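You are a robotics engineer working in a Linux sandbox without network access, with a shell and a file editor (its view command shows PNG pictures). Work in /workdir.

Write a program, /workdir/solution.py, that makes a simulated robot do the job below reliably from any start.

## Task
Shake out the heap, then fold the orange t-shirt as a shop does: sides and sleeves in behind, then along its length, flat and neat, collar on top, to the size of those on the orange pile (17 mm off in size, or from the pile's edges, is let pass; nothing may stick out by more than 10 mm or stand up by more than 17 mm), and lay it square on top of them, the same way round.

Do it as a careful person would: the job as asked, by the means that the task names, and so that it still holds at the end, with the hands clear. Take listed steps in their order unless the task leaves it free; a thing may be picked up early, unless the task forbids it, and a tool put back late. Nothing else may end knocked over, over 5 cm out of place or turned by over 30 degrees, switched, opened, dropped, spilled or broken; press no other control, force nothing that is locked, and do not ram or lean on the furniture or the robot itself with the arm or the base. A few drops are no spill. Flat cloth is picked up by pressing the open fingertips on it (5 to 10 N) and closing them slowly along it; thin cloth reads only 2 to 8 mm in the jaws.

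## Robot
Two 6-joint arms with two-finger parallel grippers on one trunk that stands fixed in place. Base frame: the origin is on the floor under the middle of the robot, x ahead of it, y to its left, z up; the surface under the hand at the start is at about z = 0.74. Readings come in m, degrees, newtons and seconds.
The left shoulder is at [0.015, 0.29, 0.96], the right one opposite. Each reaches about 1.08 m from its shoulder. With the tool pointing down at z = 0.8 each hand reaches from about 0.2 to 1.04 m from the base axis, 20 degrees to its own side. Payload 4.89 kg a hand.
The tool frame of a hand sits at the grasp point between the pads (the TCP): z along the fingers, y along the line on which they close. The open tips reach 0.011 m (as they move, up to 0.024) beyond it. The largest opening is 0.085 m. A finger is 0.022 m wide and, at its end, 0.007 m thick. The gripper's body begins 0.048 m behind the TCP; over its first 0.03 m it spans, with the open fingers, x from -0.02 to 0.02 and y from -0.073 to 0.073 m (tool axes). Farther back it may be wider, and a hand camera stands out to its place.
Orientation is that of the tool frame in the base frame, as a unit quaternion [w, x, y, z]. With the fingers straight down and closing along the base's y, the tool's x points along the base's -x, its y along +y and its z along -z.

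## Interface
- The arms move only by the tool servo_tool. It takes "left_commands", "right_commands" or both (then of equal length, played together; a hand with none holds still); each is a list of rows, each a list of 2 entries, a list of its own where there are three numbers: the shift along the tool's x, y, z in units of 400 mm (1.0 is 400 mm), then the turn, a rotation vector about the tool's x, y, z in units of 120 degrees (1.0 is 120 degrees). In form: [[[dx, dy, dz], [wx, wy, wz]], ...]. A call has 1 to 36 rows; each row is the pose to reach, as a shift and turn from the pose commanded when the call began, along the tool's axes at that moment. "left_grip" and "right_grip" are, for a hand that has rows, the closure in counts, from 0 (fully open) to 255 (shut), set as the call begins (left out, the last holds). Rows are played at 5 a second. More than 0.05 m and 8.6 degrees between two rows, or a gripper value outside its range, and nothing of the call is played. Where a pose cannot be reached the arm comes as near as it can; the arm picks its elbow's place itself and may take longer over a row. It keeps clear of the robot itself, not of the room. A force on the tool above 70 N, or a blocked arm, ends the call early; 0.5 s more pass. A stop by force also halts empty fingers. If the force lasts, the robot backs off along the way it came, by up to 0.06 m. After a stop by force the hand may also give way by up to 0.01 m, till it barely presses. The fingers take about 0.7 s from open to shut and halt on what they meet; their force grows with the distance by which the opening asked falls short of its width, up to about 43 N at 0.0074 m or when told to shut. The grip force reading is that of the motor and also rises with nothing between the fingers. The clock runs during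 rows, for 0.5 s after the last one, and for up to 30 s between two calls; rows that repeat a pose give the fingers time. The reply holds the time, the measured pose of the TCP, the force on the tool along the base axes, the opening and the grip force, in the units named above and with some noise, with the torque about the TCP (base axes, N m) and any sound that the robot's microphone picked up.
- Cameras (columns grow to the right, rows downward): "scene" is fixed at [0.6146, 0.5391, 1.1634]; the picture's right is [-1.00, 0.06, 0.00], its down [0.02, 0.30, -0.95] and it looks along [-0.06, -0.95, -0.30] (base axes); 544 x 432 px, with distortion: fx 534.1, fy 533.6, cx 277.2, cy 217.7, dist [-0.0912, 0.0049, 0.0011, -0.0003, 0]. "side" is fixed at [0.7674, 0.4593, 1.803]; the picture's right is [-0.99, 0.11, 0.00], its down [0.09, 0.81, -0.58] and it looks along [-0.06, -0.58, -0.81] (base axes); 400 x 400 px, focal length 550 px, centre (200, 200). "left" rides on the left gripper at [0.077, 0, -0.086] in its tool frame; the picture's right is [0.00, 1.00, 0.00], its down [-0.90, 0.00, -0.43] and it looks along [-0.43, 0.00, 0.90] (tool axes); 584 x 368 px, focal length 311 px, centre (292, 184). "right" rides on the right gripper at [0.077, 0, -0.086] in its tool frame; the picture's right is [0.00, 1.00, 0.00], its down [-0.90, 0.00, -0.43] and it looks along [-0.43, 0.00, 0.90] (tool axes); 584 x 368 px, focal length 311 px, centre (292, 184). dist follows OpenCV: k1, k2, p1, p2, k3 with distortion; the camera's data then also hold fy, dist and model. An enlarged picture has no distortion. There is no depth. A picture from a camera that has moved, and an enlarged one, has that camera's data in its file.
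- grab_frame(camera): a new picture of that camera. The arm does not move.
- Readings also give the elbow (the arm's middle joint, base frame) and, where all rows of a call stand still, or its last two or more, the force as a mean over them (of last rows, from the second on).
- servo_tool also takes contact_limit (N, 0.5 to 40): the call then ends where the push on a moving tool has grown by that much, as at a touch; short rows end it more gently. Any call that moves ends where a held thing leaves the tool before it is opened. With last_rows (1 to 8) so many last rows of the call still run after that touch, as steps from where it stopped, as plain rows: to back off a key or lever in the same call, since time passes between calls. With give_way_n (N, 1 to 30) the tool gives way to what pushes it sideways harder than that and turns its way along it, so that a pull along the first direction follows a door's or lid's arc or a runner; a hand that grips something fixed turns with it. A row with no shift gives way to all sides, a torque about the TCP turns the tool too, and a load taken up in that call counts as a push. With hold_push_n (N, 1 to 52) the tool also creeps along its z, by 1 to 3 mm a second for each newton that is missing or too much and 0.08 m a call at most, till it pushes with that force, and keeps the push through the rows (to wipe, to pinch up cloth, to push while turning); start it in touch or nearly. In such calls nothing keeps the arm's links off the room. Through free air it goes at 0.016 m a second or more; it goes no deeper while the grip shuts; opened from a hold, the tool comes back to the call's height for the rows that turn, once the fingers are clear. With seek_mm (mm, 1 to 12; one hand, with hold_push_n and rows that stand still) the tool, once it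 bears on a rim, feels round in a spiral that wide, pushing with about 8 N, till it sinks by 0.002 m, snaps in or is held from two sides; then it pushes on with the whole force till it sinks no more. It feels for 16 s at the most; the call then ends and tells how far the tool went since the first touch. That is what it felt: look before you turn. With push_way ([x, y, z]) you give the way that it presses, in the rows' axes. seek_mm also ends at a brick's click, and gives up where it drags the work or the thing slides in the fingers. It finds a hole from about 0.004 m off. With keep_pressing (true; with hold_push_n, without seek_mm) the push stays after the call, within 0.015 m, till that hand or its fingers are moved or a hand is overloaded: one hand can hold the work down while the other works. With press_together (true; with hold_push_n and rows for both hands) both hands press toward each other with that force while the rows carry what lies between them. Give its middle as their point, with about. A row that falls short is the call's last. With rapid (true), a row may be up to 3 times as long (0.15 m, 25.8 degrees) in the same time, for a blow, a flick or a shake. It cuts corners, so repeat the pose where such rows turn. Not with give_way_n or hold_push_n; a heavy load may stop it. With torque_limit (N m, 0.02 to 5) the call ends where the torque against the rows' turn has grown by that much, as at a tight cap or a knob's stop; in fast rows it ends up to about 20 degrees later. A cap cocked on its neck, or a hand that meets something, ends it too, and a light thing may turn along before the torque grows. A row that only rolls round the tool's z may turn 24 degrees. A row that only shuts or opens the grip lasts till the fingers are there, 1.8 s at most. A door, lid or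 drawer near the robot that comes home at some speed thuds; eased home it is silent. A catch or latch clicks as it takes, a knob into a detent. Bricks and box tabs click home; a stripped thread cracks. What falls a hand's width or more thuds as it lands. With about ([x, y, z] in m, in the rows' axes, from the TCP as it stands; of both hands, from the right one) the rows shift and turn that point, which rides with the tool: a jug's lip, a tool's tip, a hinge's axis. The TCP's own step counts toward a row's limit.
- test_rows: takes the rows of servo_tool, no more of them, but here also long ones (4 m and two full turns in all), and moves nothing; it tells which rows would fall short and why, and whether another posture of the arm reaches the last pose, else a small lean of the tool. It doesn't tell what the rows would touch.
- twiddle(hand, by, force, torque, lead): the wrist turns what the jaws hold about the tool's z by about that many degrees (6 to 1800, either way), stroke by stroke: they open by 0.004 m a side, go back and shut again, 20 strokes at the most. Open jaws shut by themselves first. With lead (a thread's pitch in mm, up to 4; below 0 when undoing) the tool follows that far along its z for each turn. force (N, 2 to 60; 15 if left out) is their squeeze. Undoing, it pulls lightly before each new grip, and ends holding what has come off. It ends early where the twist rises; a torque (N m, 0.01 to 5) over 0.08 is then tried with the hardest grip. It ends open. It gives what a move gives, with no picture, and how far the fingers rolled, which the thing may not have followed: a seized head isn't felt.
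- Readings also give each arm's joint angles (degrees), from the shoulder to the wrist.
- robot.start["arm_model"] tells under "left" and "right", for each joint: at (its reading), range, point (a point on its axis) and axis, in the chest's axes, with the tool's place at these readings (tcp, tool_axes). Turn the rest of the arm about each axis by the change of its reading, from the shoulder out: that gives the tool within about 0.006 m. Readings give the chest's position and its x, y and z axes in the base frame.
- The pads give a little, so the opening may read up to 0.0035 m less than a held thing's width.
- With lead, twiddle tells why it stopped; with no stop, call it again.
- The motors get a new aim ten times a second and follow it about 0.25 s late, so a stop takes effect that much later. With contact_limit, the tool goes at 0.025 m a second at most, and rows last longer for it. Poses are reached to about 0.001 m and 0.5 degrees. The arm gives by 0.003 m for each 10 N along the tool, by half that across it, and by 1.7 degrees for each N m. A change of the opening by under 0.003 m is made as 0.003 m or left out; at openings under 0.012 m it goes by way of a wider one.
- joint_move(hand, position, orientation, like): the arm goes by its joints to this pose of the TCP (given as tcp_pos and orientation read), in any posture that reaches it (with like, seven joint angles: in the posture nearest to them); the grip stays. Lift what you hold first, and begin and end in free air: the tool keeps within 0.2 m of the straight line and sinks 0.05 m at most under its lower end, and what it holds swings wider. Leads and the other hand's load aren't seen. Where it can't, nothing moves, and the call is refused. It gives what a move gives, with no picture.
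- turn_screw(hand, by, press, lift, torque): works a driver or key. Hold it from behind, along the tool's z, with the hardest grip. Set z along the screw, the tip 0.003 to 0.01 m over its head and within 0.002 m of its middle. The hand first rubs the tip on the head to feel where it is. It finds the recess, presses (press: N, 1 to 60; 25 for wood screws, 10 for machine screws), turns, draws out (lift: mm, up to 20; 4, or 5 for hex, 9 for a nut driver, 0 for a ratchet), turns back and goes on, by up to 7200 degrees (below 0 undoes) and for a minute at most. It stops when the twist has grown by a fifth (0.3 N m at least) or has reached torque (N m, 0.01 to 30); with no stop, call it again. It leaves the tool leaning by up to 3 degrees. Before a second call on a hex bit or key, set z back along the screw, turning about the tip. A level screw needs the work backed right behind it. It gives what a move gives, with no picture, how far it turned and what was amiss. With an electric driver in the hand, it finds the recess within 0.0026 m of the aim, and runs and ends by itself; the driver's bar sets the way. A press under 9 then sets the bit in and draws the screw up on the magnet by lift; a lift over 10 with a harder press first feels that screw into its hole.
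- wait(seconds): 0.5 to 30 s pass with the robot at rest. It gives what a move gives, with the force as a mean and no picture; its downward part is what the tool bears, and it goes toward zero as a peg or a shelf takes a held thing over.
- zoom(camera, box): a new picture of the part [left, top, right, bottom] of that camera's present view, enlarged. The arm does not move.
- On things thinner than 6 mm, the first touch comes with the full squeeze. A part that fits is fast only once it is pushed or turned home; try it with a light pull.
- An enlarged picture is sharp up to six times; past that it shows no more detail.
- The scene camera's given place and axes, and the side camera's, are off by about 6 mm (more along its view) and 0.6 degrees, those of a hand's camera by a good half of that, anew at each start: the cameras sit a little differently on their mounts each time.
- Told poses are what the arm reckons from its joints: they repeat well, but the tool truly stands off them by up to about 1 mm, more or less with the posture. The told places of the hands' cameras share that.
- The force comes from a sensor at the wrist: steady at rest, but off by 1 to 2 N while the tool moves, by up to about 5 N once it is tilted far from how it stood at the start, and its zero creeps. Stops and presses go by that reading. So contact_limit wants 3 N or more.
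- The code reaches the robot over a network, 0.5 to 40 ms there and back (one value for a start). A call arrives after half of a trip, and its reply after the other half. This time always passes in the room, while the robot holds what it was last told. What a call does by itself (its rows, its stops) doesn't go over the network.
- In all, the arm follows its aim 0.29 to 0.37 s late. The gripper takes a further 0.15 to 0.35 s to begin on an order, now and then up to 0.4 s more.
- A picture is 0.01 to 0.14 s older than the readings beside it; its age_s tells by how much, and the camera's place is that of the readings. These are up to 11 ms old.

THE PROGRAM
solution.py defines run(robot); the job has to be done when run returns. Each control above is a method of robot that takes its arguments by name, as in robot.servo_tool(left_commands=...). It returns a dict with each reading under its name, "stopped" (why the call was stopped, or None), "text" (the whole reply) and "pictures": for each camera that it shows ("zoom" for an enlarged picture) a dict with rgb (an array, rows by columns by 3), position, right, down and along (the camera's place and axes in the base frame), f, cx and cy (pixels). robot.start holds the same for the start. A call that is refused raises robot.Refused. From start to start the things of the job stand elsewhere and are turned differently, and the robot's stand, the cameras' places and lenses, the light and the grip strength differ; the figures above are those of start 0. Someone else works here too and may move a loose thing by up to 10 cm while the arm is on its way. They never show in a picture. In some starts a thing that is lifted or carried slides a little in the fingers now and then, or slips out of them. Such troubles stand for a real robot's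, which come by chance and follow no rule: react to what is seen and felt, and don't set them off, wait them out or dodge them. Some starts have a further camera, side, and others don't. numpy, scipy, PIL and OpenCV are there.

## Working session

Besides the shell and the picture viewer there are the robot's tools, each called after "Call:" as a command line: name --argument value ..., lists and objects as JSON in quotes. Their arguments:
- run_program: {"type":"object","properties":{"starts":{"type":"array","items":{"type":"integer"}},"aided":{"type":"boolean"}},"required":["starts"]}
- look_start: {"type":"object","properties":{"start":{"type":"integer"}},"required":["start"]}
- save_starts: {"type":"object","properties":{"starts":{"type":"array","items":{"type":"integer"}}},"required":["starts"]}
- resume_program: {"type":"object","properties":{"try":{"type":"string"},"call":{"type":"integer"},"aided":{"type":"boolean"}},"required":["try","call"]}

Start 0 reads:
time_s: 0.0
left_tcp_pos: [0.5503, 0.1086, 1.0432]
left_orientation: [0.001, -0.001, 1.0, -0.001]
left_ft_force: [0.0, 0.0, 0.0]
left_torque: [0.0, 0.0, 0.0]
left_opening: 0.0852
left_finger_force: 0.1
left_joint angles: [19.1, 11.3, 0.0, 92.2, 103.6, 90.0, 19.1]
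left_elbow: [0.1371, 0.3861, 1.377]
right_tcp_pos: [0.5449, -0.3759, 1.0423]
right_orientation: [0.001, -0.001, 1.0, -0.001]
right_ft_force: [0.0, 0.0, 0.0]
right_torque: [0.0, 0.0, 0.0]
right_opening: 0.0852
right_finger_force: 0.1
right_joint angles: [-10.7, -1.5, 0.0, 106.4, 105.0, 90.1, -10.8]
right_elbow: [0.0501, -0.4109, 1.385]
chest position: [0.0002, 0.0002, 0.9599]
chest axes: [[1.0, 0.0004, 0.0], [-0.0004, 1.0, 0.0], [0.0, 0.0, 1.0]]
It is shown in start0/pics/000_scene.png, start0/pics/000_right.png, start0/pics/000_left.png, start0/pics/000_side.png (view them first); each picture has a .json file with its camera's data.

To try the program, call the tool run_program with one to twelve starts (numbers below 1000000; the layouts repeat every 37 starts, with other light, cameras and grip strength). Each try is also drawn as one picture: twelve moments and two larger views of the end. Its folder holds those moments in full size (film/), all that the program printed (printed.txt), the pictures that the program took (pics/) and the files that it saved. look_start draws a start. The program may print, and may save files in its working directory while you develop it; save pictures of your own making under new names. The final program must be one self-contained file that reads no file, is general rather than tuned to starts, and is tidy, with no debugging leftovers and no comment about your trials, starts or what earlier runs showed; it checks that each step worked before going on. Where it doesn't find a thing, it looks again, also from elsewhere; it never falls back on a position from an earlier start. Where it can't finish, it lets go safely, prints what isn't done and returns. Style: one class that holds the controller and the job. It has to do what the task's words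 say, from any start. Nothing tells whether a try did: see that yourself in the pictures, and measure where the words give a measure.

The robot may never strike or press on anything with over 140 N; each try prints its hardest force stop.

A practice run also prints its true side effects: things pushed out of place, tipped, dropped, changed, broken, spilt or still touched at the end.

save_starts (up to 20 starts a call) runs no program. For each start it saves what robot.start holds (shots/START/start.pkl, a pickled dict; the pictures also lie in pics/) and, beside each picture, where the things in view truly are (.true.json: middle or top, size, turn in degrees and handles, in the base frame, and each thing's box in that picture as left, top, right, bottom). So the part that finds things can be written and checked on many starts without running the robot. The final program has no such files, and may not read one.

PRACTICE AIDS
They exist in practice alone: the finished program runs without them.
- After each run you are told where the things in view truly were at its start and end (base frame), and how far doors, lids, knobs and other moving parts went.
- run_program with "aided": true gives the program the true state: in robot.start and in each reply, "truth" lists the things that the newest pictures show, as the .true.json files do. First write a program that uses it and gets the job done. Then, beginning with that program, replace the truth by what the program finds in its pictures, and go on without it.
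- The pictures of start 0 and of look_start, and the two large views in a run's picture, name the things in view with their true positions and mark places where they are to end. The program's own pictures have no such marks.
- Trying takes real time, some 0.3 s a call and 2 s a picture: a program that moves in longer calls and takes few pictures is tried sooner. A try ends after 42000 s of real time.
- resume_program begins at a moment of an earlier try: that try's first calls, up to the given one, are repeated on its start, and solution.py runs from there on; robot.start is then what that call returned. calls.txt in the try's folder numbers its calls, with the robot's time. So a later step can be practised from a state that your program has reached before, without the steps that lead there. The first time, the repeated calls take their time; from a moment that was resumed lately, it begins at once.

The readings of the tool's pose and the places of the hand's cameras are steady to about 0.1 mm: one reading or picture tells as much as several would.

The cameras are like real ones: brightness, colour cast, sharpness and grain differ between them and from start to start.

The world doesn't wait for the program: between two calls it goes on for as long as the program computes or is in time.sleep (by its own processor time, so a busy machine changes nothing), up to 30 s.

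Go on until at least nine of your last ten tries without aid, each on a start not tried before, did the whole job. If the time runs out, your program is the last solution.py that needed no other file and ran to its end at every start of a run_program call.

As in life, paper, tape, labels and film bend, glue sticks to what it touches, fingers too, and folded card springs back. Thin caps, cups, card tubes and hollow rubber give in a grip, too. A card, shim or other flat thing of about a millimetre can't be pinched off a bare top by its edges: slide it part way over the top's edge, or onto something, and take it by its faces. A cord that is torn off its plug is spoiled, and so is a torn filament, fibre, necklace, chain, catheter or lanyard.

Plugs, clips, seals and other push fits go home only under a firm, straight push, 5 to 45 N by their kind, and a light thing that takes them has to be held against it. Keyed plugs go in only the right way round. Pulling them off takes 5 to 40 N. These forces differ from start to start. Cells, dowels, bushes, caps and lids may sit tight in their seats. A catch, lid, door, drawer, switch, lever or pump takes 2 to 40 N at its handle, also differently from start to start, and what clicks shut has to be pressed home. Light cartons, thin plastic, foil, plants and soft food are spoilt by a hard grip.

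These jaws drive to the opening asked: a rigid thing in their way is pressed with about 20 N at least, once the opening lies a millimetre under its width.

```bash
cd /workdir; ls -laR . | head -50; cat start0/pics/*.json; nproc; free -g; python3 -c "import numpy, scipy, cv2, PIL; print(numpy.__version__, scipy.__version__, cv2.__version__, PIL.__version__)"; pip list 2>/dev/null
```

```text
.:
total 16
drwxr-xr-x  4 agent agent 4096 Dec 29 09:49 .
drwxr-xr-x 22 root  root  4096 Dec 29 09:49 ..
drwxr-xr-x  2 agent agent 4096 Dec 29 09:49 pics
drwxr-xr-x  3 agent agent 4096 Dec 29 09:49 start0

./pics:
total 8
drwxr-xr-x 2 agent agent 4096 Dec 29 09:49 .
drwxr-xr-x 4 agent agent 4096 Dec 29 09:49 ..

./start0:
total 12
drwxr-xr-x 3 agent agent 4096 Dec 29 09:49 .
drwxr-xr-x 4 agent agent 4096 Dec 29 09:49 ..
drwxr-xr-x 2 agent agent 4096 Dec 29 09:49 pics

./start0/pics:
total 988
drwxr-xr-x 2 agent agent   4096 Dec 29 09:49 .
drwxr-xr-x 3 agent agent   4096 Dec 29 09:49 ..
-rw-r--r-- 1 agent agent    197 Jan  1  1970 000_left.json
-rw-r--r-- 1 agent agent 218185 Jan  1  1970 000_left.png
-rw-r--r-- 1 agent agent    198 Jan  1  1970 000_right.json
-rw-r--r-- 1 agent agent 283987 Jan  1  1970 000_right.png
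-rw-r--r-- 1 agent agent    277 Jan  1  1970 000_scene.json
-rw-r--r-- 1 agent agent 243806 Jan  1  1970 000_scene.png
-rw-r--r-- 1 agent agent    197 Jan  1  1970 000_side.json
-rw-r--r-- 1 agent agent 231565 Jan  1  1970 000_side.png
{"position": [0.4729, 0.1084, 1.1299], "right": [-0.0005, 1.0, -0.0029], "down": [0.9018, 0.0018, 0.4322], "along": [0.4322, -0.0024, -0.9018], "f": 310.7, "cx": 292.0, "cy": 184.0, "age_s": 0.022}{"position": [0.4677, -0.3749, 1.1292], "right": [-0.0006, 1.0, -0.0041], "down": [0.9015, 0.0024, 0.4327], "along": [0.4327, -0.0035, -0.9015], "f": 310.7, "cx": 292.0, "cy": 184.0, "age_s": 0.034}{"position": [0.6146, 0.5391, 1.1634], "right": [-0.9983, 0.0584, 0.0], "down": [0.0177, 0.3027, -0.9529], "along": [-0.0557, -0.9513, -0.3032], "f": 534.1, "cx": 277.2, "cy": 217.7, "fy": 533.6, "dist": [-0.0912, 0.0049, 0.0011, -0.0003, 0], "model": "radial", "age_s": 0.083}{"position": [0.7674, 0.4593, 1.803], "right": [-0.9943, 0.1062, 0.0], "down": [0.0864, 0.8096, -0.5806], "along": [-0.0616, -0.5773, -0.8142], "f": 549.5, "cx": 200.0, "cy": 200.0, "age_s": 0.066}2
               total        used        free      shared  buff/cache   available
Mem:               3           0           3           0           0           3
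Swap:              0           0           0
2.3.5 1.16.1 4.12.0 12.3.0
```

View /workdir/start0/pics/000_scene.png

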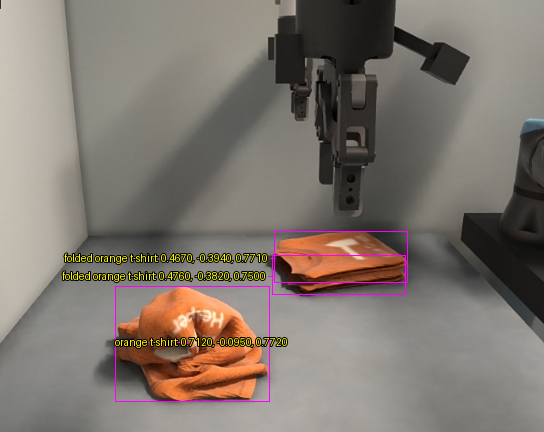

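View /workdir/start0/pics/000_side.png

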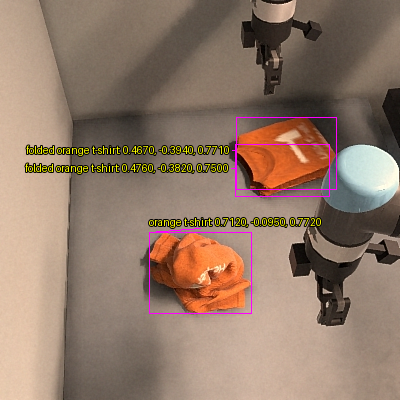

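View /workdir/start0/pics/000_left.png

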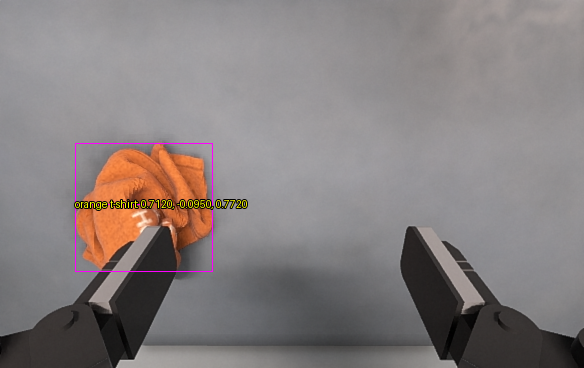

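View /workdir/start0/pics/000_right.png

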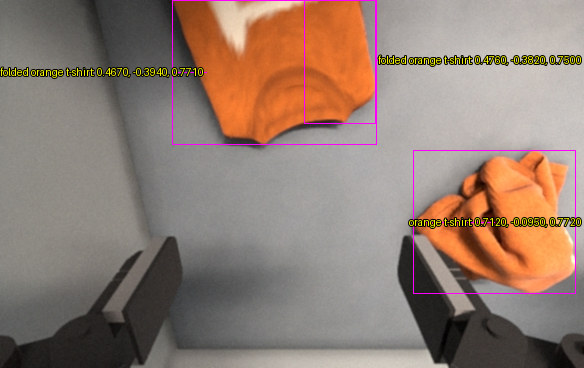

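Call:
save_starts --starts '[0,1,2,3,4,5,6,7,8,9,10,11,12,13,14,15,16,17,18,19]'

```text
shots/0: start.pkl, pics/000_scene.true.json, pics/000_right.true.json, pics/000_left.true.json, pics/000_side.true.json
shots/1: start.pkl, pics/000_scene.true.json, pics/000_right.true.json, pics/000_left.true.json, pics/000_side.true.json
shots/2: start.pkl, pics/000_scene.true.json, pics/000_right.true.json, pics/000_left.true.json, pics/000_side.true.json
shots/3: start.pkl, pics/000_scene.true.json, pics/000_right.true.json, pics/000_left.true.json, pics/000_side.true.json
shots/4: start.pkl, pics/000_scene.true.json, pics/000_right.true.json, pics/000_left.true.json, pics/000_side.true.json
shots/5: start.pkl, pics/000_scene.true.json, pics/000_right.true.json, pics/000_left.true.json, pics/000_side.true.json
shots/6: start.pkl, pics/000_scene.true.json, pics/000_right.true.json, pics/000_left.true.json, pics/000_side.true.json
shots/7: start.pkl, pics/000_scene.true.json, pics/000_right.true.json, pics/000_left.true.json, pics/000_side.true.json
shots/8: start.pkl, pics/000_scene.true.json, pics/000_right.true.json, pics/000_left.true.json, pics/000_side.true.json
shots/9: start.pkl, pics/000_scene.true.json, pics/000_right.true.json, pics/000_left.true.json, pics/000_side.true.json
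shots/10: start.pkl, pics/000_scene.true.json, pics/000_right.true.json, pics/000_left.true.json, pics/000_side.true.json
shots/11: start.pkl, pics/000_scene.true.json, pics/000_right.true.json, pics/000_left.true.json, pics/000_side.true.json
shots/12: start.pkl, pics/000_scene.true.json, pics/000_right.true.json, pics/000_left.true.json, pics/000_side.true.json
shots/13: start.pkl, pics/000_scene.true.json, pics/000_right.true.json, pics/000_left.true.json, pics/000_side.true.json
shots/14: start.pkl, pics/000_scene.true.json, pics/000_right.true.json, pics/000_left.true.json, pics/000_side.true.json
shots/15: start.pkl, pics/000_scene.true.json, pics/000_right.true.json, pics/000_left.true.json, pics/000_side.true.json
shots/16: start.pkl, pics/000_scene.true.json, pics/000_right.true.json, pics/000_left.true.json, pics/000_side.true.json
shots/17: start.pkl, pics/000_scene.true.json, pics/000_right.true.json, pics/000_left.true.json, pics/000_side.true.json
shots/18: start.pkl, pics/000_scene.true.json, pics/000_right.true.json, pics/000_left.true.json, pics/000_side.true.json
shots/19: start.pkl, pics/000_scene.true.json, pics/000_right.true.json, pics/000_left.true.json, pics/000_side.true.json
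```

Call:
look_start --start 1

```text
time_s: 0.0
left_tcp_pos: [0.549, 0.1135, 1.084]
left_orientation: [0.0, 0.0, 1.0, 0.0]
left_ft_force: [0.0, 0.0, 0.0]
left_torque: [0.0, 0.0, 0.0]
left_opening: 0.0851
left_finger_force: 0.2
left_joint angles: [18.6, 9.8, 0.0, 87.9, 97.8, 90.0, 18.7]
left_elbow: [0.1269, 0.3901, 1.3788]
right_tcp_pos: [0.439, -0.3488, 1.0543]
right_orientation: [0.0, 0.001, 1.0, 0.001]
right_ft_force: [0.0, 0.0, 0.0]
right_torque: [0.0, 0.0, 0.0]
right_opening: 0.0851
right_finger_force: 0.1
right_joint angles: [-9.7, -16.9, 0.0, 117.2, 100.3, 89.9, -9.7]
right_elbow: [-0.061, -0.392, 1.3668]
chest position: [-0.0, 0.0003, 0.96]
chest axes: [[1.0, 0.0, 0.0], [0.0, 1.0, 0.0], [0.0, 0.0, 1.0]]
pictures: runs/002_start1/pics/000_scene.png, runs/002_start1/pics/000_right.png, runs/002_start1/pics/000_left.png, runs/002_start1/pics/000_side.png
```

Call:
save_starts --starts '[20,21,22,23,24,25,26,27,28,29,30,31,32,33,34,35,36]'

```text
shots/20: start.pkl, pics/000_scene.true.json, pics/000_right.true.json, pics/000_left.true.json, pics/000_side.true.json
shots/21: start.pkl, pics/000_scene.true.json, pics/000_right.true.json, pics/000_left.true.json, pics/000_side.true.json
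shots/22: start.pkl, pics/000_scene.true.json, pics/000_right.true.json, pics/000_left.true.json, pics/000_side.true.json
shots/23: start.pkl, pics/000_scene.true.json, pics/000_right.true.json, pics/000_left.true.json, pics/000_side.true.json
shots/24: start.pkl, pics/000_scene.true.json, pics/000_right.true.json, pics/000_left.true.json, pics/000_side.true.json
shots/25: start.pkl, pics/000_scene.true.json, pics/000_right.true.json, pics/000_left.true.json, pics/000_side.true.json
shots/26: start.pkl, pics/000_scene.true.json, pics/000_right.true.json, pics/000_left.true.json, pics/000_side.true.json
shots/27: start.pkl, pics/000_scene.true.json, pics/000_right.true.json, pics/000_left.true.json, pics/000_side.true.json
shots/28: start.pkl, pics/000_scene.true.json, pics/000_right.true.json, pics/000_left.true.json, pics/000_side.true.json
shots/29: start.pkl, pics/000_scene.true.json, pics/000_right.true.json, pics/000_left.true.json, pics/000_side.true.json
shots/30: start.pkl, pics/000_scene.true.json, pics/000_right.true.json, pics/000_left.true.json, pics/000_side.true.json
shots/31: start.pkl, pics/000_scene.true.json, pics/000_right.true.json, pics/000_left.true.json, pics/000_side.true.json
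shots/32: start.pkl, pics/000_scene.true.json, pics/000_right.true.json, pics/000_left.true.json, pics/000_side.true.json
shots/33: start.pkl, pics/000_scene.true.json, pics/000_right.true.json, pics/000_left.true.json, pics/000_side.true.json
shots/34: start.pkl, pics/000_scene.true.json, pics/000_right.true.json, pics/000_left.true.json, pics/000_side.true.json
shots/35: start.pkl, pics/000_scene.true.json, pics/000_right.true.json, pics/000_left.true.json, pics/000_side.true.json
shots/36: start.pkl, pics/000_scene.true.json, pics/000_right.true.json, pics/000_left.true.json, pics/000_side.true.json
```

```bash
cd /workdir; ls shots/0 shots/0/pics; cat shots/0/pics/*.true.json; python3 -c "
import pickle
s=pickle.load(open('shots/0/start.pkl','rb'))
for k,v in s.items():
    if k=='pictures':
        for c,p in v.items():
            print(c,{kk:(vv.shape if hasattr(vv,'shape') else vv) for kk,vv in p.items()})
    else: print(repr(k),repr(v))
"; python3 --version; which gcc g++ cc clang
```

```text
shots/0:
pics
start.pkl

shots/0/pics:
000_left.json
000_left.png
000_left.true.json
000_right.json
000_right.png
000_right.true.json
000_scene.json
000_scene.png
000_scene.true.json
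000_side.json
000_side.png
000_side.true.json
{"time_s": 0.0, "things": [{"name": "orange t-shirt", "centre": [0.712, -0.095, 0.772], "corners": [[0.604, -0.06, 0.744], [0.777, -0.204, 0.748], [0.816, -0.123, 0.742], [0.626, -0.008, 0.743]], "top_z": 0.851, "own_corners": [[0.634, -0.112, 0.741], [0.704, -0.092, 0.741], [0.775, -0.185, 0.741], [0.646, -0.027, 0.741]], "lies_open": 0.2, "neck": [0.798, -0.105, 0.745], "box": [75, 143, 212, 271]}, {"name": "folded orange t-shirt", "centre": [0.467, -0.394, 0.771], "size": [0.189, 0.229, 0.021], "yaw": -74.0, "tilt": 0, "foot_top_z": [0.761, 0.782]}, {"name": "folded orange t-shirt", "centre": [0.476, -0.382, 0.75], "size": [0.189, 0.229, 0.021], "yaw": -77.0, "tilt": 0, "foot_top_z": [0.738, 0.762]}]}{"time_s": 0.0, "things": [{"name": "orange t-shirt", "centre": [0.712, -0.095, 0.772], "corners": [[0.604, -0.06, 0.744], [0.777, -0.204, 0.748], [0.816, -0.123, 0.742], [0.626, -0.008, 0.743]], "top_z": 0.851, "own_corners": [[0.634, -0.112, 0.741], [0.704, -0.092, 0.741], [0.775, -0.185, 0.741], [0.646, -0.027, 0.741]], "lies_open": 0.2, "neck": [0.798, -0.105, 0.745], "box": [413, 150, 575, 293]}, {"name": "folded orange t-shirt", "centre": [0.467, -0.394, 0.771], "size": [0.189, 0.229, 0.021], "yaw": -74.0, "tilt": 0, "foot_top_z": [0.761, 0.782], "box": [172, 0, 376, 144]}, {"name": "folded orange t-shirt", "centre": [0.476, -0.382, 0.75], "size": [0.189, 0.229, 0.021], "yaw": -77.0, "tilt": 0, "foot_top_z": [0.738, 0.762], "box": [304, 0, 375, 123]}]}{"time_s": 0.0, "things": [{"name": "orange t-shirt", "centre": [0.712, -0.095, 0.772], "corners": [[0.604, -0.06, 0.744], [0.777, -0.204, 0.748], [0.816, -0.123, 0.742], [0.626, -0.008, 0.743]], "top_z": 0.851, "own_corners": [[0.634, -0.112, 0.741], [0.704, -0.092, 0.741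], [0.775, -0.185, 0.741], [0.646, -0.027, 0.741]], "lies_open": 0.2, "neck": [0.798, -0.105, 0.745], "box": [115, 286, 269, 401]}, {"name": "folded orange t-shirt", "centre": [0.467, -0.394, 0.771], "size": [0.189, 0.229, 0.021], "yaw": -74.0, "tilt": 0, "foot_top_z": [0.761, 0.782], "box": [274, 231, 407, 282]}, {"name": "folded orange t-shirt", "centre": [0.476, -0.382, 0.75], "size": [0.189, 0.229, 0.021], "yaw": -77.0, "tilt": 0, "foot_top_z": [0.738, 0.762], "box": [272, 255, 405, 294]}]}{"time_s": 0.0, "things": [{"name": "orange t-shirt", "centre": [0.712, -0.095, 0.772], "corners": [[0.604, -0.06, 0.744], [0.777, -0.204, 0.748], [0.816, -0.123, 0.742], [0.626, -0.008, 0.743]], "top_z": 0.851, "own_corners": [[0.634, -0.112, 0.741], [0.704, -0.092, 0.741], [0.775, -0.185, 0.741], [0.646, -0.027, 0.741]], "lies_open": 0.2, "neck": [0.798, -0.105, 0.745], "box": [149, 232, 251, 313]}, {"name": "folded orange t-shirt", "centre": [0.467, -0.394, 0.771], "size": [0.189, 0.229, 0.021], "yaw": -74.0, "tilt": 0, "foot_top_z": [0.761, 0.782], "box": [236, 117, 336, 189]}, {"name": "folded orange t-shirt", "centre": [0.476, -0.382, 0.75], "size": [0.189, 0.229, 0.021], "yaw": -77.0, "tilt": 0, "foot_top_z": [0.738, 0.762], "box": [235, 144, 329, 196]}]}'stopped' None
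'text' 'time_s: 0.0\nleft_tcp_pos: [0.5503, 0.1086, 1.0432]\nleft_orientation: [0.001, -0.001, 1.0, -0.001]\nleft_ft_force: [0.0, 0.0, 0.0]\nleft_torque: [0.0, 0.0, 0.0]\nleft_opening: 0.0852\nleft_finger_force: 0.1\nleft_joint angles: [19.1, 11.3, 0.0, 92.2, 103.6, 90.0, 19.1]\nleft_elbow: [0.1371, 0.3861, 1.377]\nright_tcp_pos: [0.5449, -0.3759, 1.0423]\nright_orientation: [0.001, -0.001, 1.0, -0.001]\nright_ft_force: [0.0, 0.0, 0.0]\nright_torque: [0.0, 0.0, 0.0]\nright_opening: 0.0852\nright_finger_force: 0.1\nright_joint angles: [-10.7, -1.5, 0.0, 106.4, 105.0, 90.1, -10.8]\nright_elbow: [0.0501, -0.4109, 1.385]\nchest position: [0.0002, 0.0002, 0.9599]\nchest axes: [[1.0, 0.0004, 0.0], [-0.0004, 1.0, 0.0], [0.0, 0.0, 1.0]]'
'time_s' 0.0
'left_tcp_pos' [0.5503, 0.1086, 1.0432]
'left_orientation' [0.001, -0.001, 1.0, -0.001]
'left_ft_force' [0.0, 0.0, 0.0]
'left_torque' [0.0, 0.0, 0.0]
'left_opening' 0.0852
'left_finger_force' 0.1
'left_joint angles' [19.1, 11.3, 0.0, 92.2, 103.6, 90.0, 19.1]
'left_elbow' [0.1371, 0.3861, 1.377]
'right_tcp_pos' [0.5449, -0.3759, 1.0423]
'right_orientation' [0.001, -0.001, 1.0, -0.001]
'right_ft_force' [0.0, 0.0, 0.0]
'right_torque' [0.0, 0.0, 0.0]
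'right_opening' 0.0852
'right_finger_force' 0.1
'right_joint angles' [-10.7, -1.5, 0.0, 106.4, 105.0, 90.1, -10.8]
'right_elbow' [0.0501, -0.4109, 1.385]
'chest position' [0.0002, 0.0002, 0.9599]
'chest axes' [[1.0, 0.0004, 0.0], [-0.0004, 1.0, 0.0], [0.0, 0.0, 1.0]]
scene {'position': (3,), 'right': (3,), 'down': (3,), 'along': (3,), 'f': 534.1, 'cx': 277.2, 'cy': 217.7, 'fy': 533.6, 'dist': (5,), 'model': 'radial', 'age_s': 0.083, 'rgb': (432, 544, 3)}
right {'position': (3,), 'right': (3,), 'down': (3,), 'along': (3,), 'f': 310.7, 'cx': 292.0, 'cy': 184.0, 'age_s': 0.034, 'rgb': (368, 584, 3)}
left {'position': (3,), 'right': (3,), 'down': (3,), 'along': (3,), 'f': 310.7, 'cx': 292.0, 'cy': 184.0, 'age_s': 0.022, 'rgb': (368, 584, 3)}
side {'position': (3,), 'right': (3,), 'down': (3,), 'along': (3,), 'f': 549.5, 'cx': 200.0, 'cy': 200.0, 'age_s': 0.066, 'rgb': (400, 400, 3)}
'arm_model' {'left': {'at': [19.08, 11.34, 0.0, 92.19, 103.62, 89.97, 19.15], 'range': [[-170.0, 170.0], [-95.0, 112.0], [0.0, 0.0], [2.0, 164.0], [-66.0, 273.0], [-170.0, 170.0], [-175.0, 175.0]], 'point': [[0.06, 0.42, 0.0], [0.0149, 0.2896, 0.0], [0.0149, 0.2896, 0.0], [0.1367, 0.3861, 0.4167], [0.4969, 0.2615, 0.325], [0.4554, 0.1415, 0.325], [0.55, 0.1087, 0.2251]], 'axis': [[0.0, 0.0, -1.0], [0.3268, 0.9451, 0.0], [0.0, 0.0, 0.0], [0.3268, 0.9451, 0.0], [-0.3268, -0.9451, 0.0], [0.9451, -0.3268, 0.0015], [-0.0013, 0.0009, 1.0]], 'slides': [False, False, False, False, False, False, False], 'tcp': [0.5502, 0.1086, 0.0831], 'tool_axes': [[-1.0, -0.0012, -0.0013], [-0.0012, 1.0, -0.0009], [0.0013, -0.0009, -1.0]]}, 'right': {'at': [-10.73, -1.51, 0.0, 106.39, 104.99, 90.13, -10.8], 'range': [[-170.0, 170.0], [-95.0, 112.0], [0.0, 0.0], [2.0, 164.0], [-66.0, 273.0], [-170.0, 170.0], [-175.0, 175.0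]], 'point': [[0.06, -0.42, 0.0], [0.0857, -0.2844, 0.0], [0.0857, -0.2844, 0.0], [0.0503, -0.411, 0.4249], [0.4226, -0.4816, 0.3242], [0.4462, -0.3568, 0.3242], [0.5446, -0.3757, 0.2244]], 'axis': [[0.0, 0.0, 1.0], [0.1862, 0.9825, 0.0], [0.0, 0.0, 0.0], [0.1862, 0.9825, 0.0], [-0.1862, -0.9825, 0.0], [-0.9825, 0.1862, -0.0018], [0.0014, -0.0025, -1.0]], 'slides': [False, False, False, False, False, False, False], 'tcp': [0.5448, -0.376, 0.0823], 'tool_axes': [[-1.0, -0.0012, -0.0014], [-0.0012, 1.0, -0.0025], [0.0014, -0.0025, -1.0]]}}
Python 3.13.15which: no gcc in (/usr/local/sbin:/usr/local/bin:/usr/sbin:/usr/bin:/sbin:/bin)
which: no g++ in (/usr/local/sbin:/usr/local/bin:/usr/sbin:/usr/bin:/sbin:/bin)
which: no cc in (/usr/local/sbin:/usr/local/bin:/usr/sbin:/usr/bin:/sbin:/bin)
which: no clang in (/usr/local/sbin:/usr/local/bin:/usr/sbin:/usr/bin:/sbin:/bin)
```

```bash
cd /workdir; cat > /tmp/sum.py <<'E'
import pickle, json, numpy as np, cv2
for i in range(37):
    s=pickle.load(open(f'shots/{i}/start.pkl','rb'))
    t=json.load(open(f'shots/{i}/pics/000_scene.true.json'))['things']
    print(i, list(s['pictures'].keys()), np.round(s['left_tcp_pos'],2), np.round(s['right_tcp_pos'],2), np.round(s['pictures']['scene']['position'],2))
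    for x in t:
        print('    ',x['name'],x['centre'],x.get('size'),x.get('yaw'),x.get('foot_top_z'),x.get('top_z'),x.get('lies_open'))
for cam,sz in (('scene',(326,259)),('side',(280,280))):
  for part in range(2):
    ims=[]
    for i in range(part*20,part*20+20):
        try:
            s=pickle.load(open(f'shots/{i}/start.pkl','rb'))
            im=cv2.resize(s['pictures'][cam]['rgb'][:,:,::-1],sz,interpolation=cv2.INTER_AREA)
        except Exception: im=np.zeros((sz[1],sz[0],3),np.uint8)
        cv2.putText(im,str(i),(5,20),0,0.7,(0,255,0),2)
        ims.append(im)
    cv2.imwrite(f'/tmp/m_{cam}{part}.png',np.vstack([np.hstack(ims[r*5:r*5+5]) for r in range(4)]))
E
python3 /tmp/sum.py
```

```text
0 ['scene', 'right', 'left', 'side'] [0.55 0.11 1.04] [ 0.54 -0.38  1.04] [0.61 0.54 1.16]
     orange t-shirt [0.712, -0.095, 0.772] None None None 0.851 0.2
     folded orange t-shirt [0.467, -0.394, 0.771] [0.189, 0.229, 0.021] -74.0 [0.761, 0.782] None None
     folded orange t-shirt [0.476, -0.382, 0.75] [0.189, 0.229, 0.021] -77.0 [0.738, 0.762] None None
1 ['scene', 'right', 'left', 'side'] [0.55 0.11 1.08] [ 0.44 -0.35  1.05] [0.72 0.61 1.06]
     orange t-shirt [0.775, -0.262, 0.772] None None None 0.851 0.21
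     folded orange t-shirt [0.432, -0.374, 0.771] [0.189, 0.229, 0.021] -91.0 [0.761, 0.782] None None
     folded orange t-shirt [0.442, -0.372, 0.75] [0.189, 0.229, 0.021] -94.0 [0.738, 0.762] None None
2 ['scene', 'right', 'left', 'side'] [0.55 0.12 1.08] [ 0.55 -0.39  1.06] [0.62 0.58 1.13]
     orange t-shirt [0.763, -0.206, 0.772] None None None 0.851 0.21
     folded orange t-shirt [0.443, -0.255, 0.771] [0.189, 0.229, 0.021] -73.0 [0.761, 0.782] None None
     folded orange t-shirt [0.452, -0.244, 0.75] [0.189, 0.229, 0.021] -75.0 [0.738, 0.762] None None
3 ['scene', 'right', 'left', 'side'] [0.54 0.13 1.05] [ 0.52 -0.34  1.01] [0.86 0.53 1.11]
     orange t-shirt [0.728, -0.131, 0.772] None None None 0.851 0.2
     folded orange t-shirt [0.409, -0.283, 0.771] [0.189, 0.229, 0.021] -91.0 [0.761, 0.782] None None
     folded orange t-shirt [0.419, -0.28, 0.75] [0.189, 0.229, 0.021] -93.0 [0.738, 0.762] None None
4 ['scene', 'right', 'left', 'side'] [0.56 0.01 1.06] [ 0.47 -0.39  1.04] [0.81 0.46 1.05]
     orange t-shirt [0.734, -0.171, 0.772] None None None 0.851 0.21
     folded orange t-shirt [0.52, -0.426, 0.771] [0.189, 0.229, 0.021] -97.0 [0.761, 0.782] None None
     folded orange t-shirt [0.53, -0.429, 0.75] [0.189, 0.229, 0.021] -99.0 [0.738, 0.762] None None
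5 ['scene', 'right', 'left', 'side'] [0.57 0.16 1.01] [ 0.57 -0.38  1.1 ] [0.41 0.59 1.16]
     orange t-shirt [0.657, -0.122, 0.772] None None None 0.851 0.2
     folded orange t-shirt [0.424, -0.426, 0.771] [0.189, 0.229, 0.021] -99.0 [0.761, 0.782] None None
     folded orange t-shirt [0.434, -0.429, 0.75] [0.189, 0.229, 0.021] -101.0 [0.738, 0.762] None None
6 ['scene', 'right', 'left', 'side'] [0.55 0.09 1.11] [ 0.59 -0.33  1.11] [0.87 0.59 1.06]
     orange t-shirt [0.819, -0.127, 0.772] None None None 0.851 0.21
     folded orange t-shirt [0.54, -0.359, 0.771] [0.189, 0.229, 0.021] -122.0 [0.761, 0.782] None None
     folded orange t-shirt [0.549, -0.356, 0.75] [0.189, 0.229, 0.021] -125.0 [0.738, 0.762] None None
7 ['scene', 'right', 'left', 'side'] [ 0.47 -0.05  1.11] [ 0.44 -0.56  1.1 ] [0.77 0.4  1.2 ]
     orange t-shirt [0.721, -0.31, 0.772] None None None 0.851 0.21
     folded orange t-shirt [0.426, -0.54, 0.771] [0.189, 0.229, 0.021] -103.0 [0.761, 0.782] None None
     folded orange t-shirt [0.435, -0.54, 0.75] [0.189, 0.229, 0.021] -106.0 [0.738, 0.762] None None
8 ['scene', 'right', 'left', 'side'] [ 0.56 -0.05  1.03] [ 0.5  -0.5   1.08] [0.64 0.45 1.15]
     orange t-shirt [0.821, -0.335, 0.772] None None None 0.851 0.2
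     folded orange t-shirt [0.601, -0.622, 0.771] [0.189, 0.229, 0.021] -68.0 [0.761, 0.782] None None
     folded orange t-shirt [0.609, -0.614, 0.75] [0.189, 0.229, 0.021] -70.0 [0.738, 0.762] None None
9 ['scene', 'right', 'left', 'side'] [0.56 0.02 1.02] [ 0.63 -0.48  1.04] [0.47 0.42 1.18]
     orange t-shirt [0.798, -0.26, 0.772] None None None 0.851 0.2
     folded orange t-shirt [0.52, -0.455, 0.771] [0.189, 0.229, 0.021] -67.0 [0.761, 0.782] None None
     folded orange t-shirt [0.527, -0.447, 0.75] [0.189, 0.229, 0.021] -70.0 [0.738, 0.762] None None
10 ['scene', 'right', 'left', 'side'] [0.55 0.12 1.1 ] [ 0.59 -0.38  1.07] [0.27 0.5  1.08]
     orange t-shirt [0.824, -0.184, 0.772] None None None 0.851 0.21
     folded orange t-shirt [0.597, -0.39, 0.771] [0.189, 0.229, 0.021] -65.0 [0.761, 0.782] None None
     folded orange t-shirt [0.604, -0.384, 0.75] [0.189, 0.229, 0.021] -68.0 [0.738, 0.762] None None
11 ['scene', 'right', 'left', 'side'] [0.55 0.12 1.03] [ 0.69 -0.41  1.01] [0.29 0.47 1.18]
     orange t-shirt [0.761, -0.115, 0.772] None None None 0.851 0.21
     folded orange t-shirt [0.494, -0.4, 0.771] [0.189, 0.229, 0.021] -80.0 [0.761, 0.782] None None
     folded orange t-shirt [0.505, -0.388, 0.75] [0.189, 0.229, 0.021] -83.0 [0.738, 0.762] None None
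12 ['scene', 'right', 'left', 'side'] [0.56 0.02 1.09] [ 0.57 -0.49  1.1 ] [0.91 0.44 1.16]
     orange t-shirt [0.79, -0.285, 0.772] None None None 0.851 0.21
     folded orange t-shirt [0.439, -0.498, 0.771] [0.189, 0.229, 0.021] -106.0 [0.761, 0.782] None None
     folded orange t-shirt [0.449, -0.498, 0.75] [0.189, 0.229, 0.021] -108.0 [0.738, 0.762] None None
13 ['scene', 'right', 'left', 'side'] [0.54 0.13 1.11] [ 0.63 -0.48  1.1 ] [0.73 0.61 1.2 ]
     orange t-shirt [0.851, -0.253, 0.772] None None None 0.851 0.21
     folded orange t-shirt [0.663, -0.415, 0.771] [0.189, 0.229, 0.021] -100.0 [0.761, 0.782] None None
     folded orange t-shirt [0.673, -0.417, 0.75] [0.189, 0.229, 0.021] -103.0 [0.738, 0.762] None None
14 ['scene', 'right', 'left', 'side'] [0.61 0.08 1.06] [ 0.58 -0.38  1.09] [0.82 0.51 1.06]
     orange t-shirt [0.717, -0.149, 0.772] None None None 0.851 0.2
     folded orange t-shirt [0.506, -0.435, 0.771] [0.189, 0.229, 0.021] -99.0 [0.761, 0.782] None None
     folded orange t-shirt [0.515, -0.438, 0.75] [0.189, 0.229, 0.021] -102.0 [0.738, 0.762] None None
15 ['scene', 'right', 'left', 'side'] [0.56 0.07 1.09] [ 0.6  -0.35  1.11] [0.84 0.52 1.09]
     orange t-shirt [0.76, -0.195, 0.772] None None None 0.851 0.21
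     folded orange t-shirt [0.512, -0.4, 0.771] [0.189, 0.229, 0.021] -89.0 [0.761, 0.782] None None
     folded orange t-shirt [0.522, -0.396, 0.75] [0.189, 0.229, 0.021] -92.0 [0.738, 0.762] None None
16 ['scene', 'right', 'left', 'side'] [0.47 0.02 1.11] [ 0.49 -0.5   1.1 ] [0.8  0.46 1.21]
     orange t-shirt [0.733, -0.255, 0.772] None None None 0.851 0.2
     folded orange t-shirt [0.553, -0.485, 0.771] [0.189, 0.229, 0.021] -79.0 [0.761, 0.782] None None
     folded orange t-shirt [0.564, -0.473, 0.75] [0.189, 0.229, 0.021] -82.0 [0.738, 0.762] None None
17 ['scene', 'right', 'left', 'side'] [0.58 0.1  1.07] [ 0.5  -0.38  1.1 ] [-0.01 -0.48  1.1 ]
     orange t-shirt [0.822, -0.318, 0.772] None None None 0.851 0.2
     folded orange t-shirt [0.475, -0.385, 0.771] [0.189, 0.229, 0.021] -107.0 [0.761, 0.782] None None
     folded orange t-shirt [0.484, -0.383, 0.75] [0.189, 0.229, 0.021] -109.0 [0.738, 0.762] None None
18 ['scene', 'right', 'left', 'side'] [0.55 0.12 1.04] [ 0.56 -0.39  1.03] [0.82 0.53 1.11]
     orange t-shirt [0.734, -0.123, 0.772] None None None 0.851 0.21
     folded orange t-shirt [0.41, -0.26, 0.771] [0.189, 0.229, 0.021] -85.0 [0.761, 0.782] None None
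     folded orange t-shirt [0.422, -0.253, 0.75] [0.189, 0.229, 0.021] -88.0 [0.738, 0.762] None None
19 ['scene', 'right', 'left', 'side'] [0.55 0.1  1.07] [ 0.54 -0.37  1.05] [0.88 0.49 1.24]
     orange t-shirt [0.782, -0.188, 0.772] None None None 0.851 0.2
     folded orange t-shirt [0.548, -0.4, 0.771] [0.189, 0.229, 0.021] -60.0 [0.761, 0.782] None None
     folded orange t-shirt [0.554, -0.395, 0.75] [0.189, 0.229, 0.021] -62.0 [0.738, 0.762] None None
20 ['scene', 'right', 'left', 'side'] [0.47 0.03 1.11] [ 0.56 -0.48  1.06] [0.9  0.79 1.37]
     orange t-shirt [0.787, -0.314, 0.772] None None None 0.851 0.21
     folded orange t-shirt [0.491, -0.434, 0.771] [0.189, 0.229, 0.021] -62.0 [0.761, 0.782] None None
     folded orange t-shirt [0.497, -0.43, 0.75] [0.189, 0.229, 0.021] -65.0 [0.738, 0.762] None None
21 ['scene', 'right', 'left', 'side'] [0.56 0.03 1.08] [ 0.57 -0.56  1.03] [0.91 0.44 1.17]
     orange t-shirt [0.799, -0.293, 0.772] None None None 0.851 0.2
     folded orange t-shirt [0.427, -0.369, 0.771] [0.189, 0.229, 0.021] -115.0 [0.761, 0.782] None None
     folded orange t-shirt [0.436, -0.365, 0.75] [0.189, 0.229, 0.021] -118.0 [0.738, 0.762] None None
22 ['scene', 'right', 'left', 'side'] [0.55 0.08 1.03] [ 0.56 -0.33  1.08] [0.28 0.42 1.22]
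     orange t-shirt [0.748, -0.104, 0.772] None None None 0.851 0.21
     folded orange t-shirt [0.382, -0.396, 0.771] [0.189, 0.229, 0.021] -77.0 [0.761, 0.782] None None
     folded orange t-shirt [0.392, -0.384, 0.75] [0.189, 0.229, 0.021] -80.0 [0.738, 0.762] None None
23 ['scene', 'right', 'left', 'side'] [0.56 0.01 1.08] [ 0.51 -0.51  1.02] [0.76 0.43 1.25]
     orange t-shirt [0.814, -0.317, 0.772] None None None 0.851 0.21
     folded orange t-shirt [0.46, -0.397, 0.771] [0.189, 0.229, 0.021] -90.0 [0.761, 0.782] None None
     folded orange t-shirt [0.47, -0.394, 0.75] [0.189, 0.229, 0.021] -93.0 [0.738, 0.762] None None
24 ['scene', 'right', 'left', 'side'] [0.55 0.13 1.07] [ 0.44 -0.35  1.01] [0.64 0.59 1.15]
     orange t-shirt [0.718, -0.179, 0.772] None None None 0.851 0.2
     folded orange t-shirt [0.357, -0.352, 0.771] [0.189, 0.229, 0.021] -85.0 [0.761, 0.782] None None
     folded orange t-shirt [0.369, -0.344, 0.75] [0.189, 0.229, 0.021] -87.0 [0.738, 0.762] None None
25 ['scene', 'right', 'left', 'side'] [0.56 0.07 1.09] [ 0.56 -0.32  1.09] [0.93 0.54 1.05]
     orange t-shirt [0.813, -0.193, 0.772] None None None 0.851 0.21
     folded orange t-shirt [0.495, -0.371, 0.771] [0.189, 0.229, 0.021] -72.0 [0.761, 0.782] None None
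     folded orange t-shirt [0.504, -0.36, 0.75] [0.189, 0.229, 0.021] -75.0 [0.738, 0.762] None None
26 ['scene', 'right', 'left', 'side'] [ 0.47 -0.04  1.11] [ 0.38 -0.5   1.01] [0.76 0.42 1.08]
     orange t-shirt [0.719, -0.416, 0.772] None None None 0.851 0.2
     folded orange t-shirt [0.473, -0.559, 0.771] [0.189, 0.229, 0.021] -57.0 [0.761, 0.782] None None
     folded orange t-shirt [0.478, -0.554, 0.75] [0.189, 0.229, 0.021] -60.0 [0.738, 0.762] None None
27 ['scene', 'right', 'left', 'side'] [0.56 0.03 1.09] [ 0.56 -0.41  1.01] [0.67 0.52 1.07]
     orange t-shirt [0.8, -0.174, 0.772] None None None 0.851 0.21
     folded orange t-shirt [0.447, -0.36, 0.771] [0.189, 0.229, 0.021] -91.0 [0.761, 0.782] None None
     folded orange t-shirt [0.457, -0.358, 0.75] [0.189, 0.229, 0.021] -94.0 [0.738, 0.762] None None
28 ['scene', 'right', 'left', 'side'] [0.55 0.08 1.03] [ 0.62 -0.37  1.1 ] [0.86 0.47 1.22]
     orange t-shirt [0.752, -0.215, 0.772] None None None 0.851 0.2
     folded orange t-shirt [0.461, -0.392, 0.771] [0.189, 0.229, 0.021] -91.0 [0.761, 0.782] None None
     folded orange t-shirt [0.471, -0.391, 0.75] [0.189, 0.229, 0.021] -94.0 [0.738, 0.762] None None
29 ['scene', 'right', 'left', 'side'] [0.54 0.14 1.04] [ 0.59 -0.42  1.04] [0.27 0.46 1.25]
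     orange t-shirt [0.699, -0.098, 0.772] None None None 0.851 0.2
     folded orange t-shirt [0.473, -0.415, 0.771] [0.189, 0.229, 0.021] -60.0 [0.761, 0.782] None None
     folded orange t-shirt [0.479, -0.411, 0.75] [0.189, 0.229, 0.021] -62.0 [0.738, 0.762] None None
30 ['scene', 'right', 'left', 'side'] [0.54 0.15 1.07] [ 0.49 -0.35  1.03] [0.42 0.58 1.13]
     orange t-shirt [0.752, -0.121, 0.772] None None None 0.851 0.21
     folded orange t-shirt [0.495, -0.392, 0.771] [0.189, 0.229, 0.021] -56.0 [0.761, 0.782] None None
     folded orange t-shirt [0.5, -0.387, 0.75] [0.189, 0.229, 0.021] -59.0 [0.738, 0.762] None None
31 ['scene', 'right', 'left', 'side'] [0.56 0.05 1.09] [ 0.45 -0.34  1.02] [0.41 0.51 1.08]
     orange t-shirt [0.655, -0.113, 0.772] None None None 0.851 0.21
     folded orange t-shirt [0.419, -0.319, 0.771] [0.189, 0.229, 0.021] -121.0 [0.761, 0.782] None None
     folded orange t-shirt [0.427, -0.316, 0.75] [0.189, 0.229, 0.021] -124.0 [0.738, 0.762] None None
32 ['scene', 'right', 'left', 'side'] [0.56 0.06 1.1 ] [ 0.65 -0.44  1.1 ] [0.4  0.45 1.25]
     orange t-shirt [0.762, -0.151, 0.772] None None None 0.851 0.21
     folded orange t-shirt [0.538, -0.508, 0.771] [0.189, 0.229, 0.021] -88.0 [0.761, 0.782] None None
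     folded orange t-shirt [0.548, -0.503, 0.75] [0.189, 0.229, 0.021] -91.0 [0.738, 0.762] None None
33 ['scene', 'right', 'left', 'side'] [0.56 0.   1.06] [ 0.5  -0.39  1.06] [0.84 0.82 1.23]
     orange t-shirt [0.822, -0.205, 0.772] None None None 0.851 0.2
     folded orange t-shirt [0.467, -0.426, 0.771] [0.189, 0.229, 0.021] -103.0 [0.761, 0.782] None None
     folded orange t-shirt [0.477, -0.427, 0.75] [0.189, 0.229, 0.021] -106.0 [0.738, 0.762] None None
34 ['scene', 'right', 'left', 'side'] [ 0.47 -0.01  1.11] [ 0.55 -0.5   1.11] [0.85 0.8  1.31]
     orange t-shirt [0.807, -0.336, 0.772] None None None 0.851 0.2
     folded orange t-shirt [0.411, -0.511, 0.771] [0.189, 0.229, 0.021] -79.0 [0.761, 0.782] None None
     folded orange t-shirt [0.422, -0.499, 0.75] [0.189, 0.229, 0.021] -82.0 [0.738, 0.762] None None
35 ['scene', 'right', 'left', 'side'] [0.56 0.06 1.03] [ 0.59 -0.35  1.07] [0.68 0.85 1.21]
     orange t-shirt [0.768, -0.136, 0.772] None None None 0.851 0.21
     folded orange t-shirt [0.362, -0.295, 0.771] [0.189, 0.229, 0.021] -96.0 [0.761, 0.782] None None
     folded orange t-shirt [0.372, -0.298, 0.75] [0.189, 0.229, 0.021] -99.0 [0.738, 0.762] None None
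36 ['scene', 'right', 'left', 'side'] [0.55 0.09 1.05] [ 0.53 -0.45  1.01] [0.86 0.5  1.25]
     orange t-shirt [0.825, -0.27, 0.772] None None None 0.851 0.2
     folded orange t-shirt [0.535, -0.467, 0.771] [0.189, 0.229, 0.021] -77.0 [0.761, 0.782] None None
     folded orange t-shirt [0.546, -0.454, 0.75] [0.189, 0.229, 0.021] -79.0 [0.738, 0.762] None None
```

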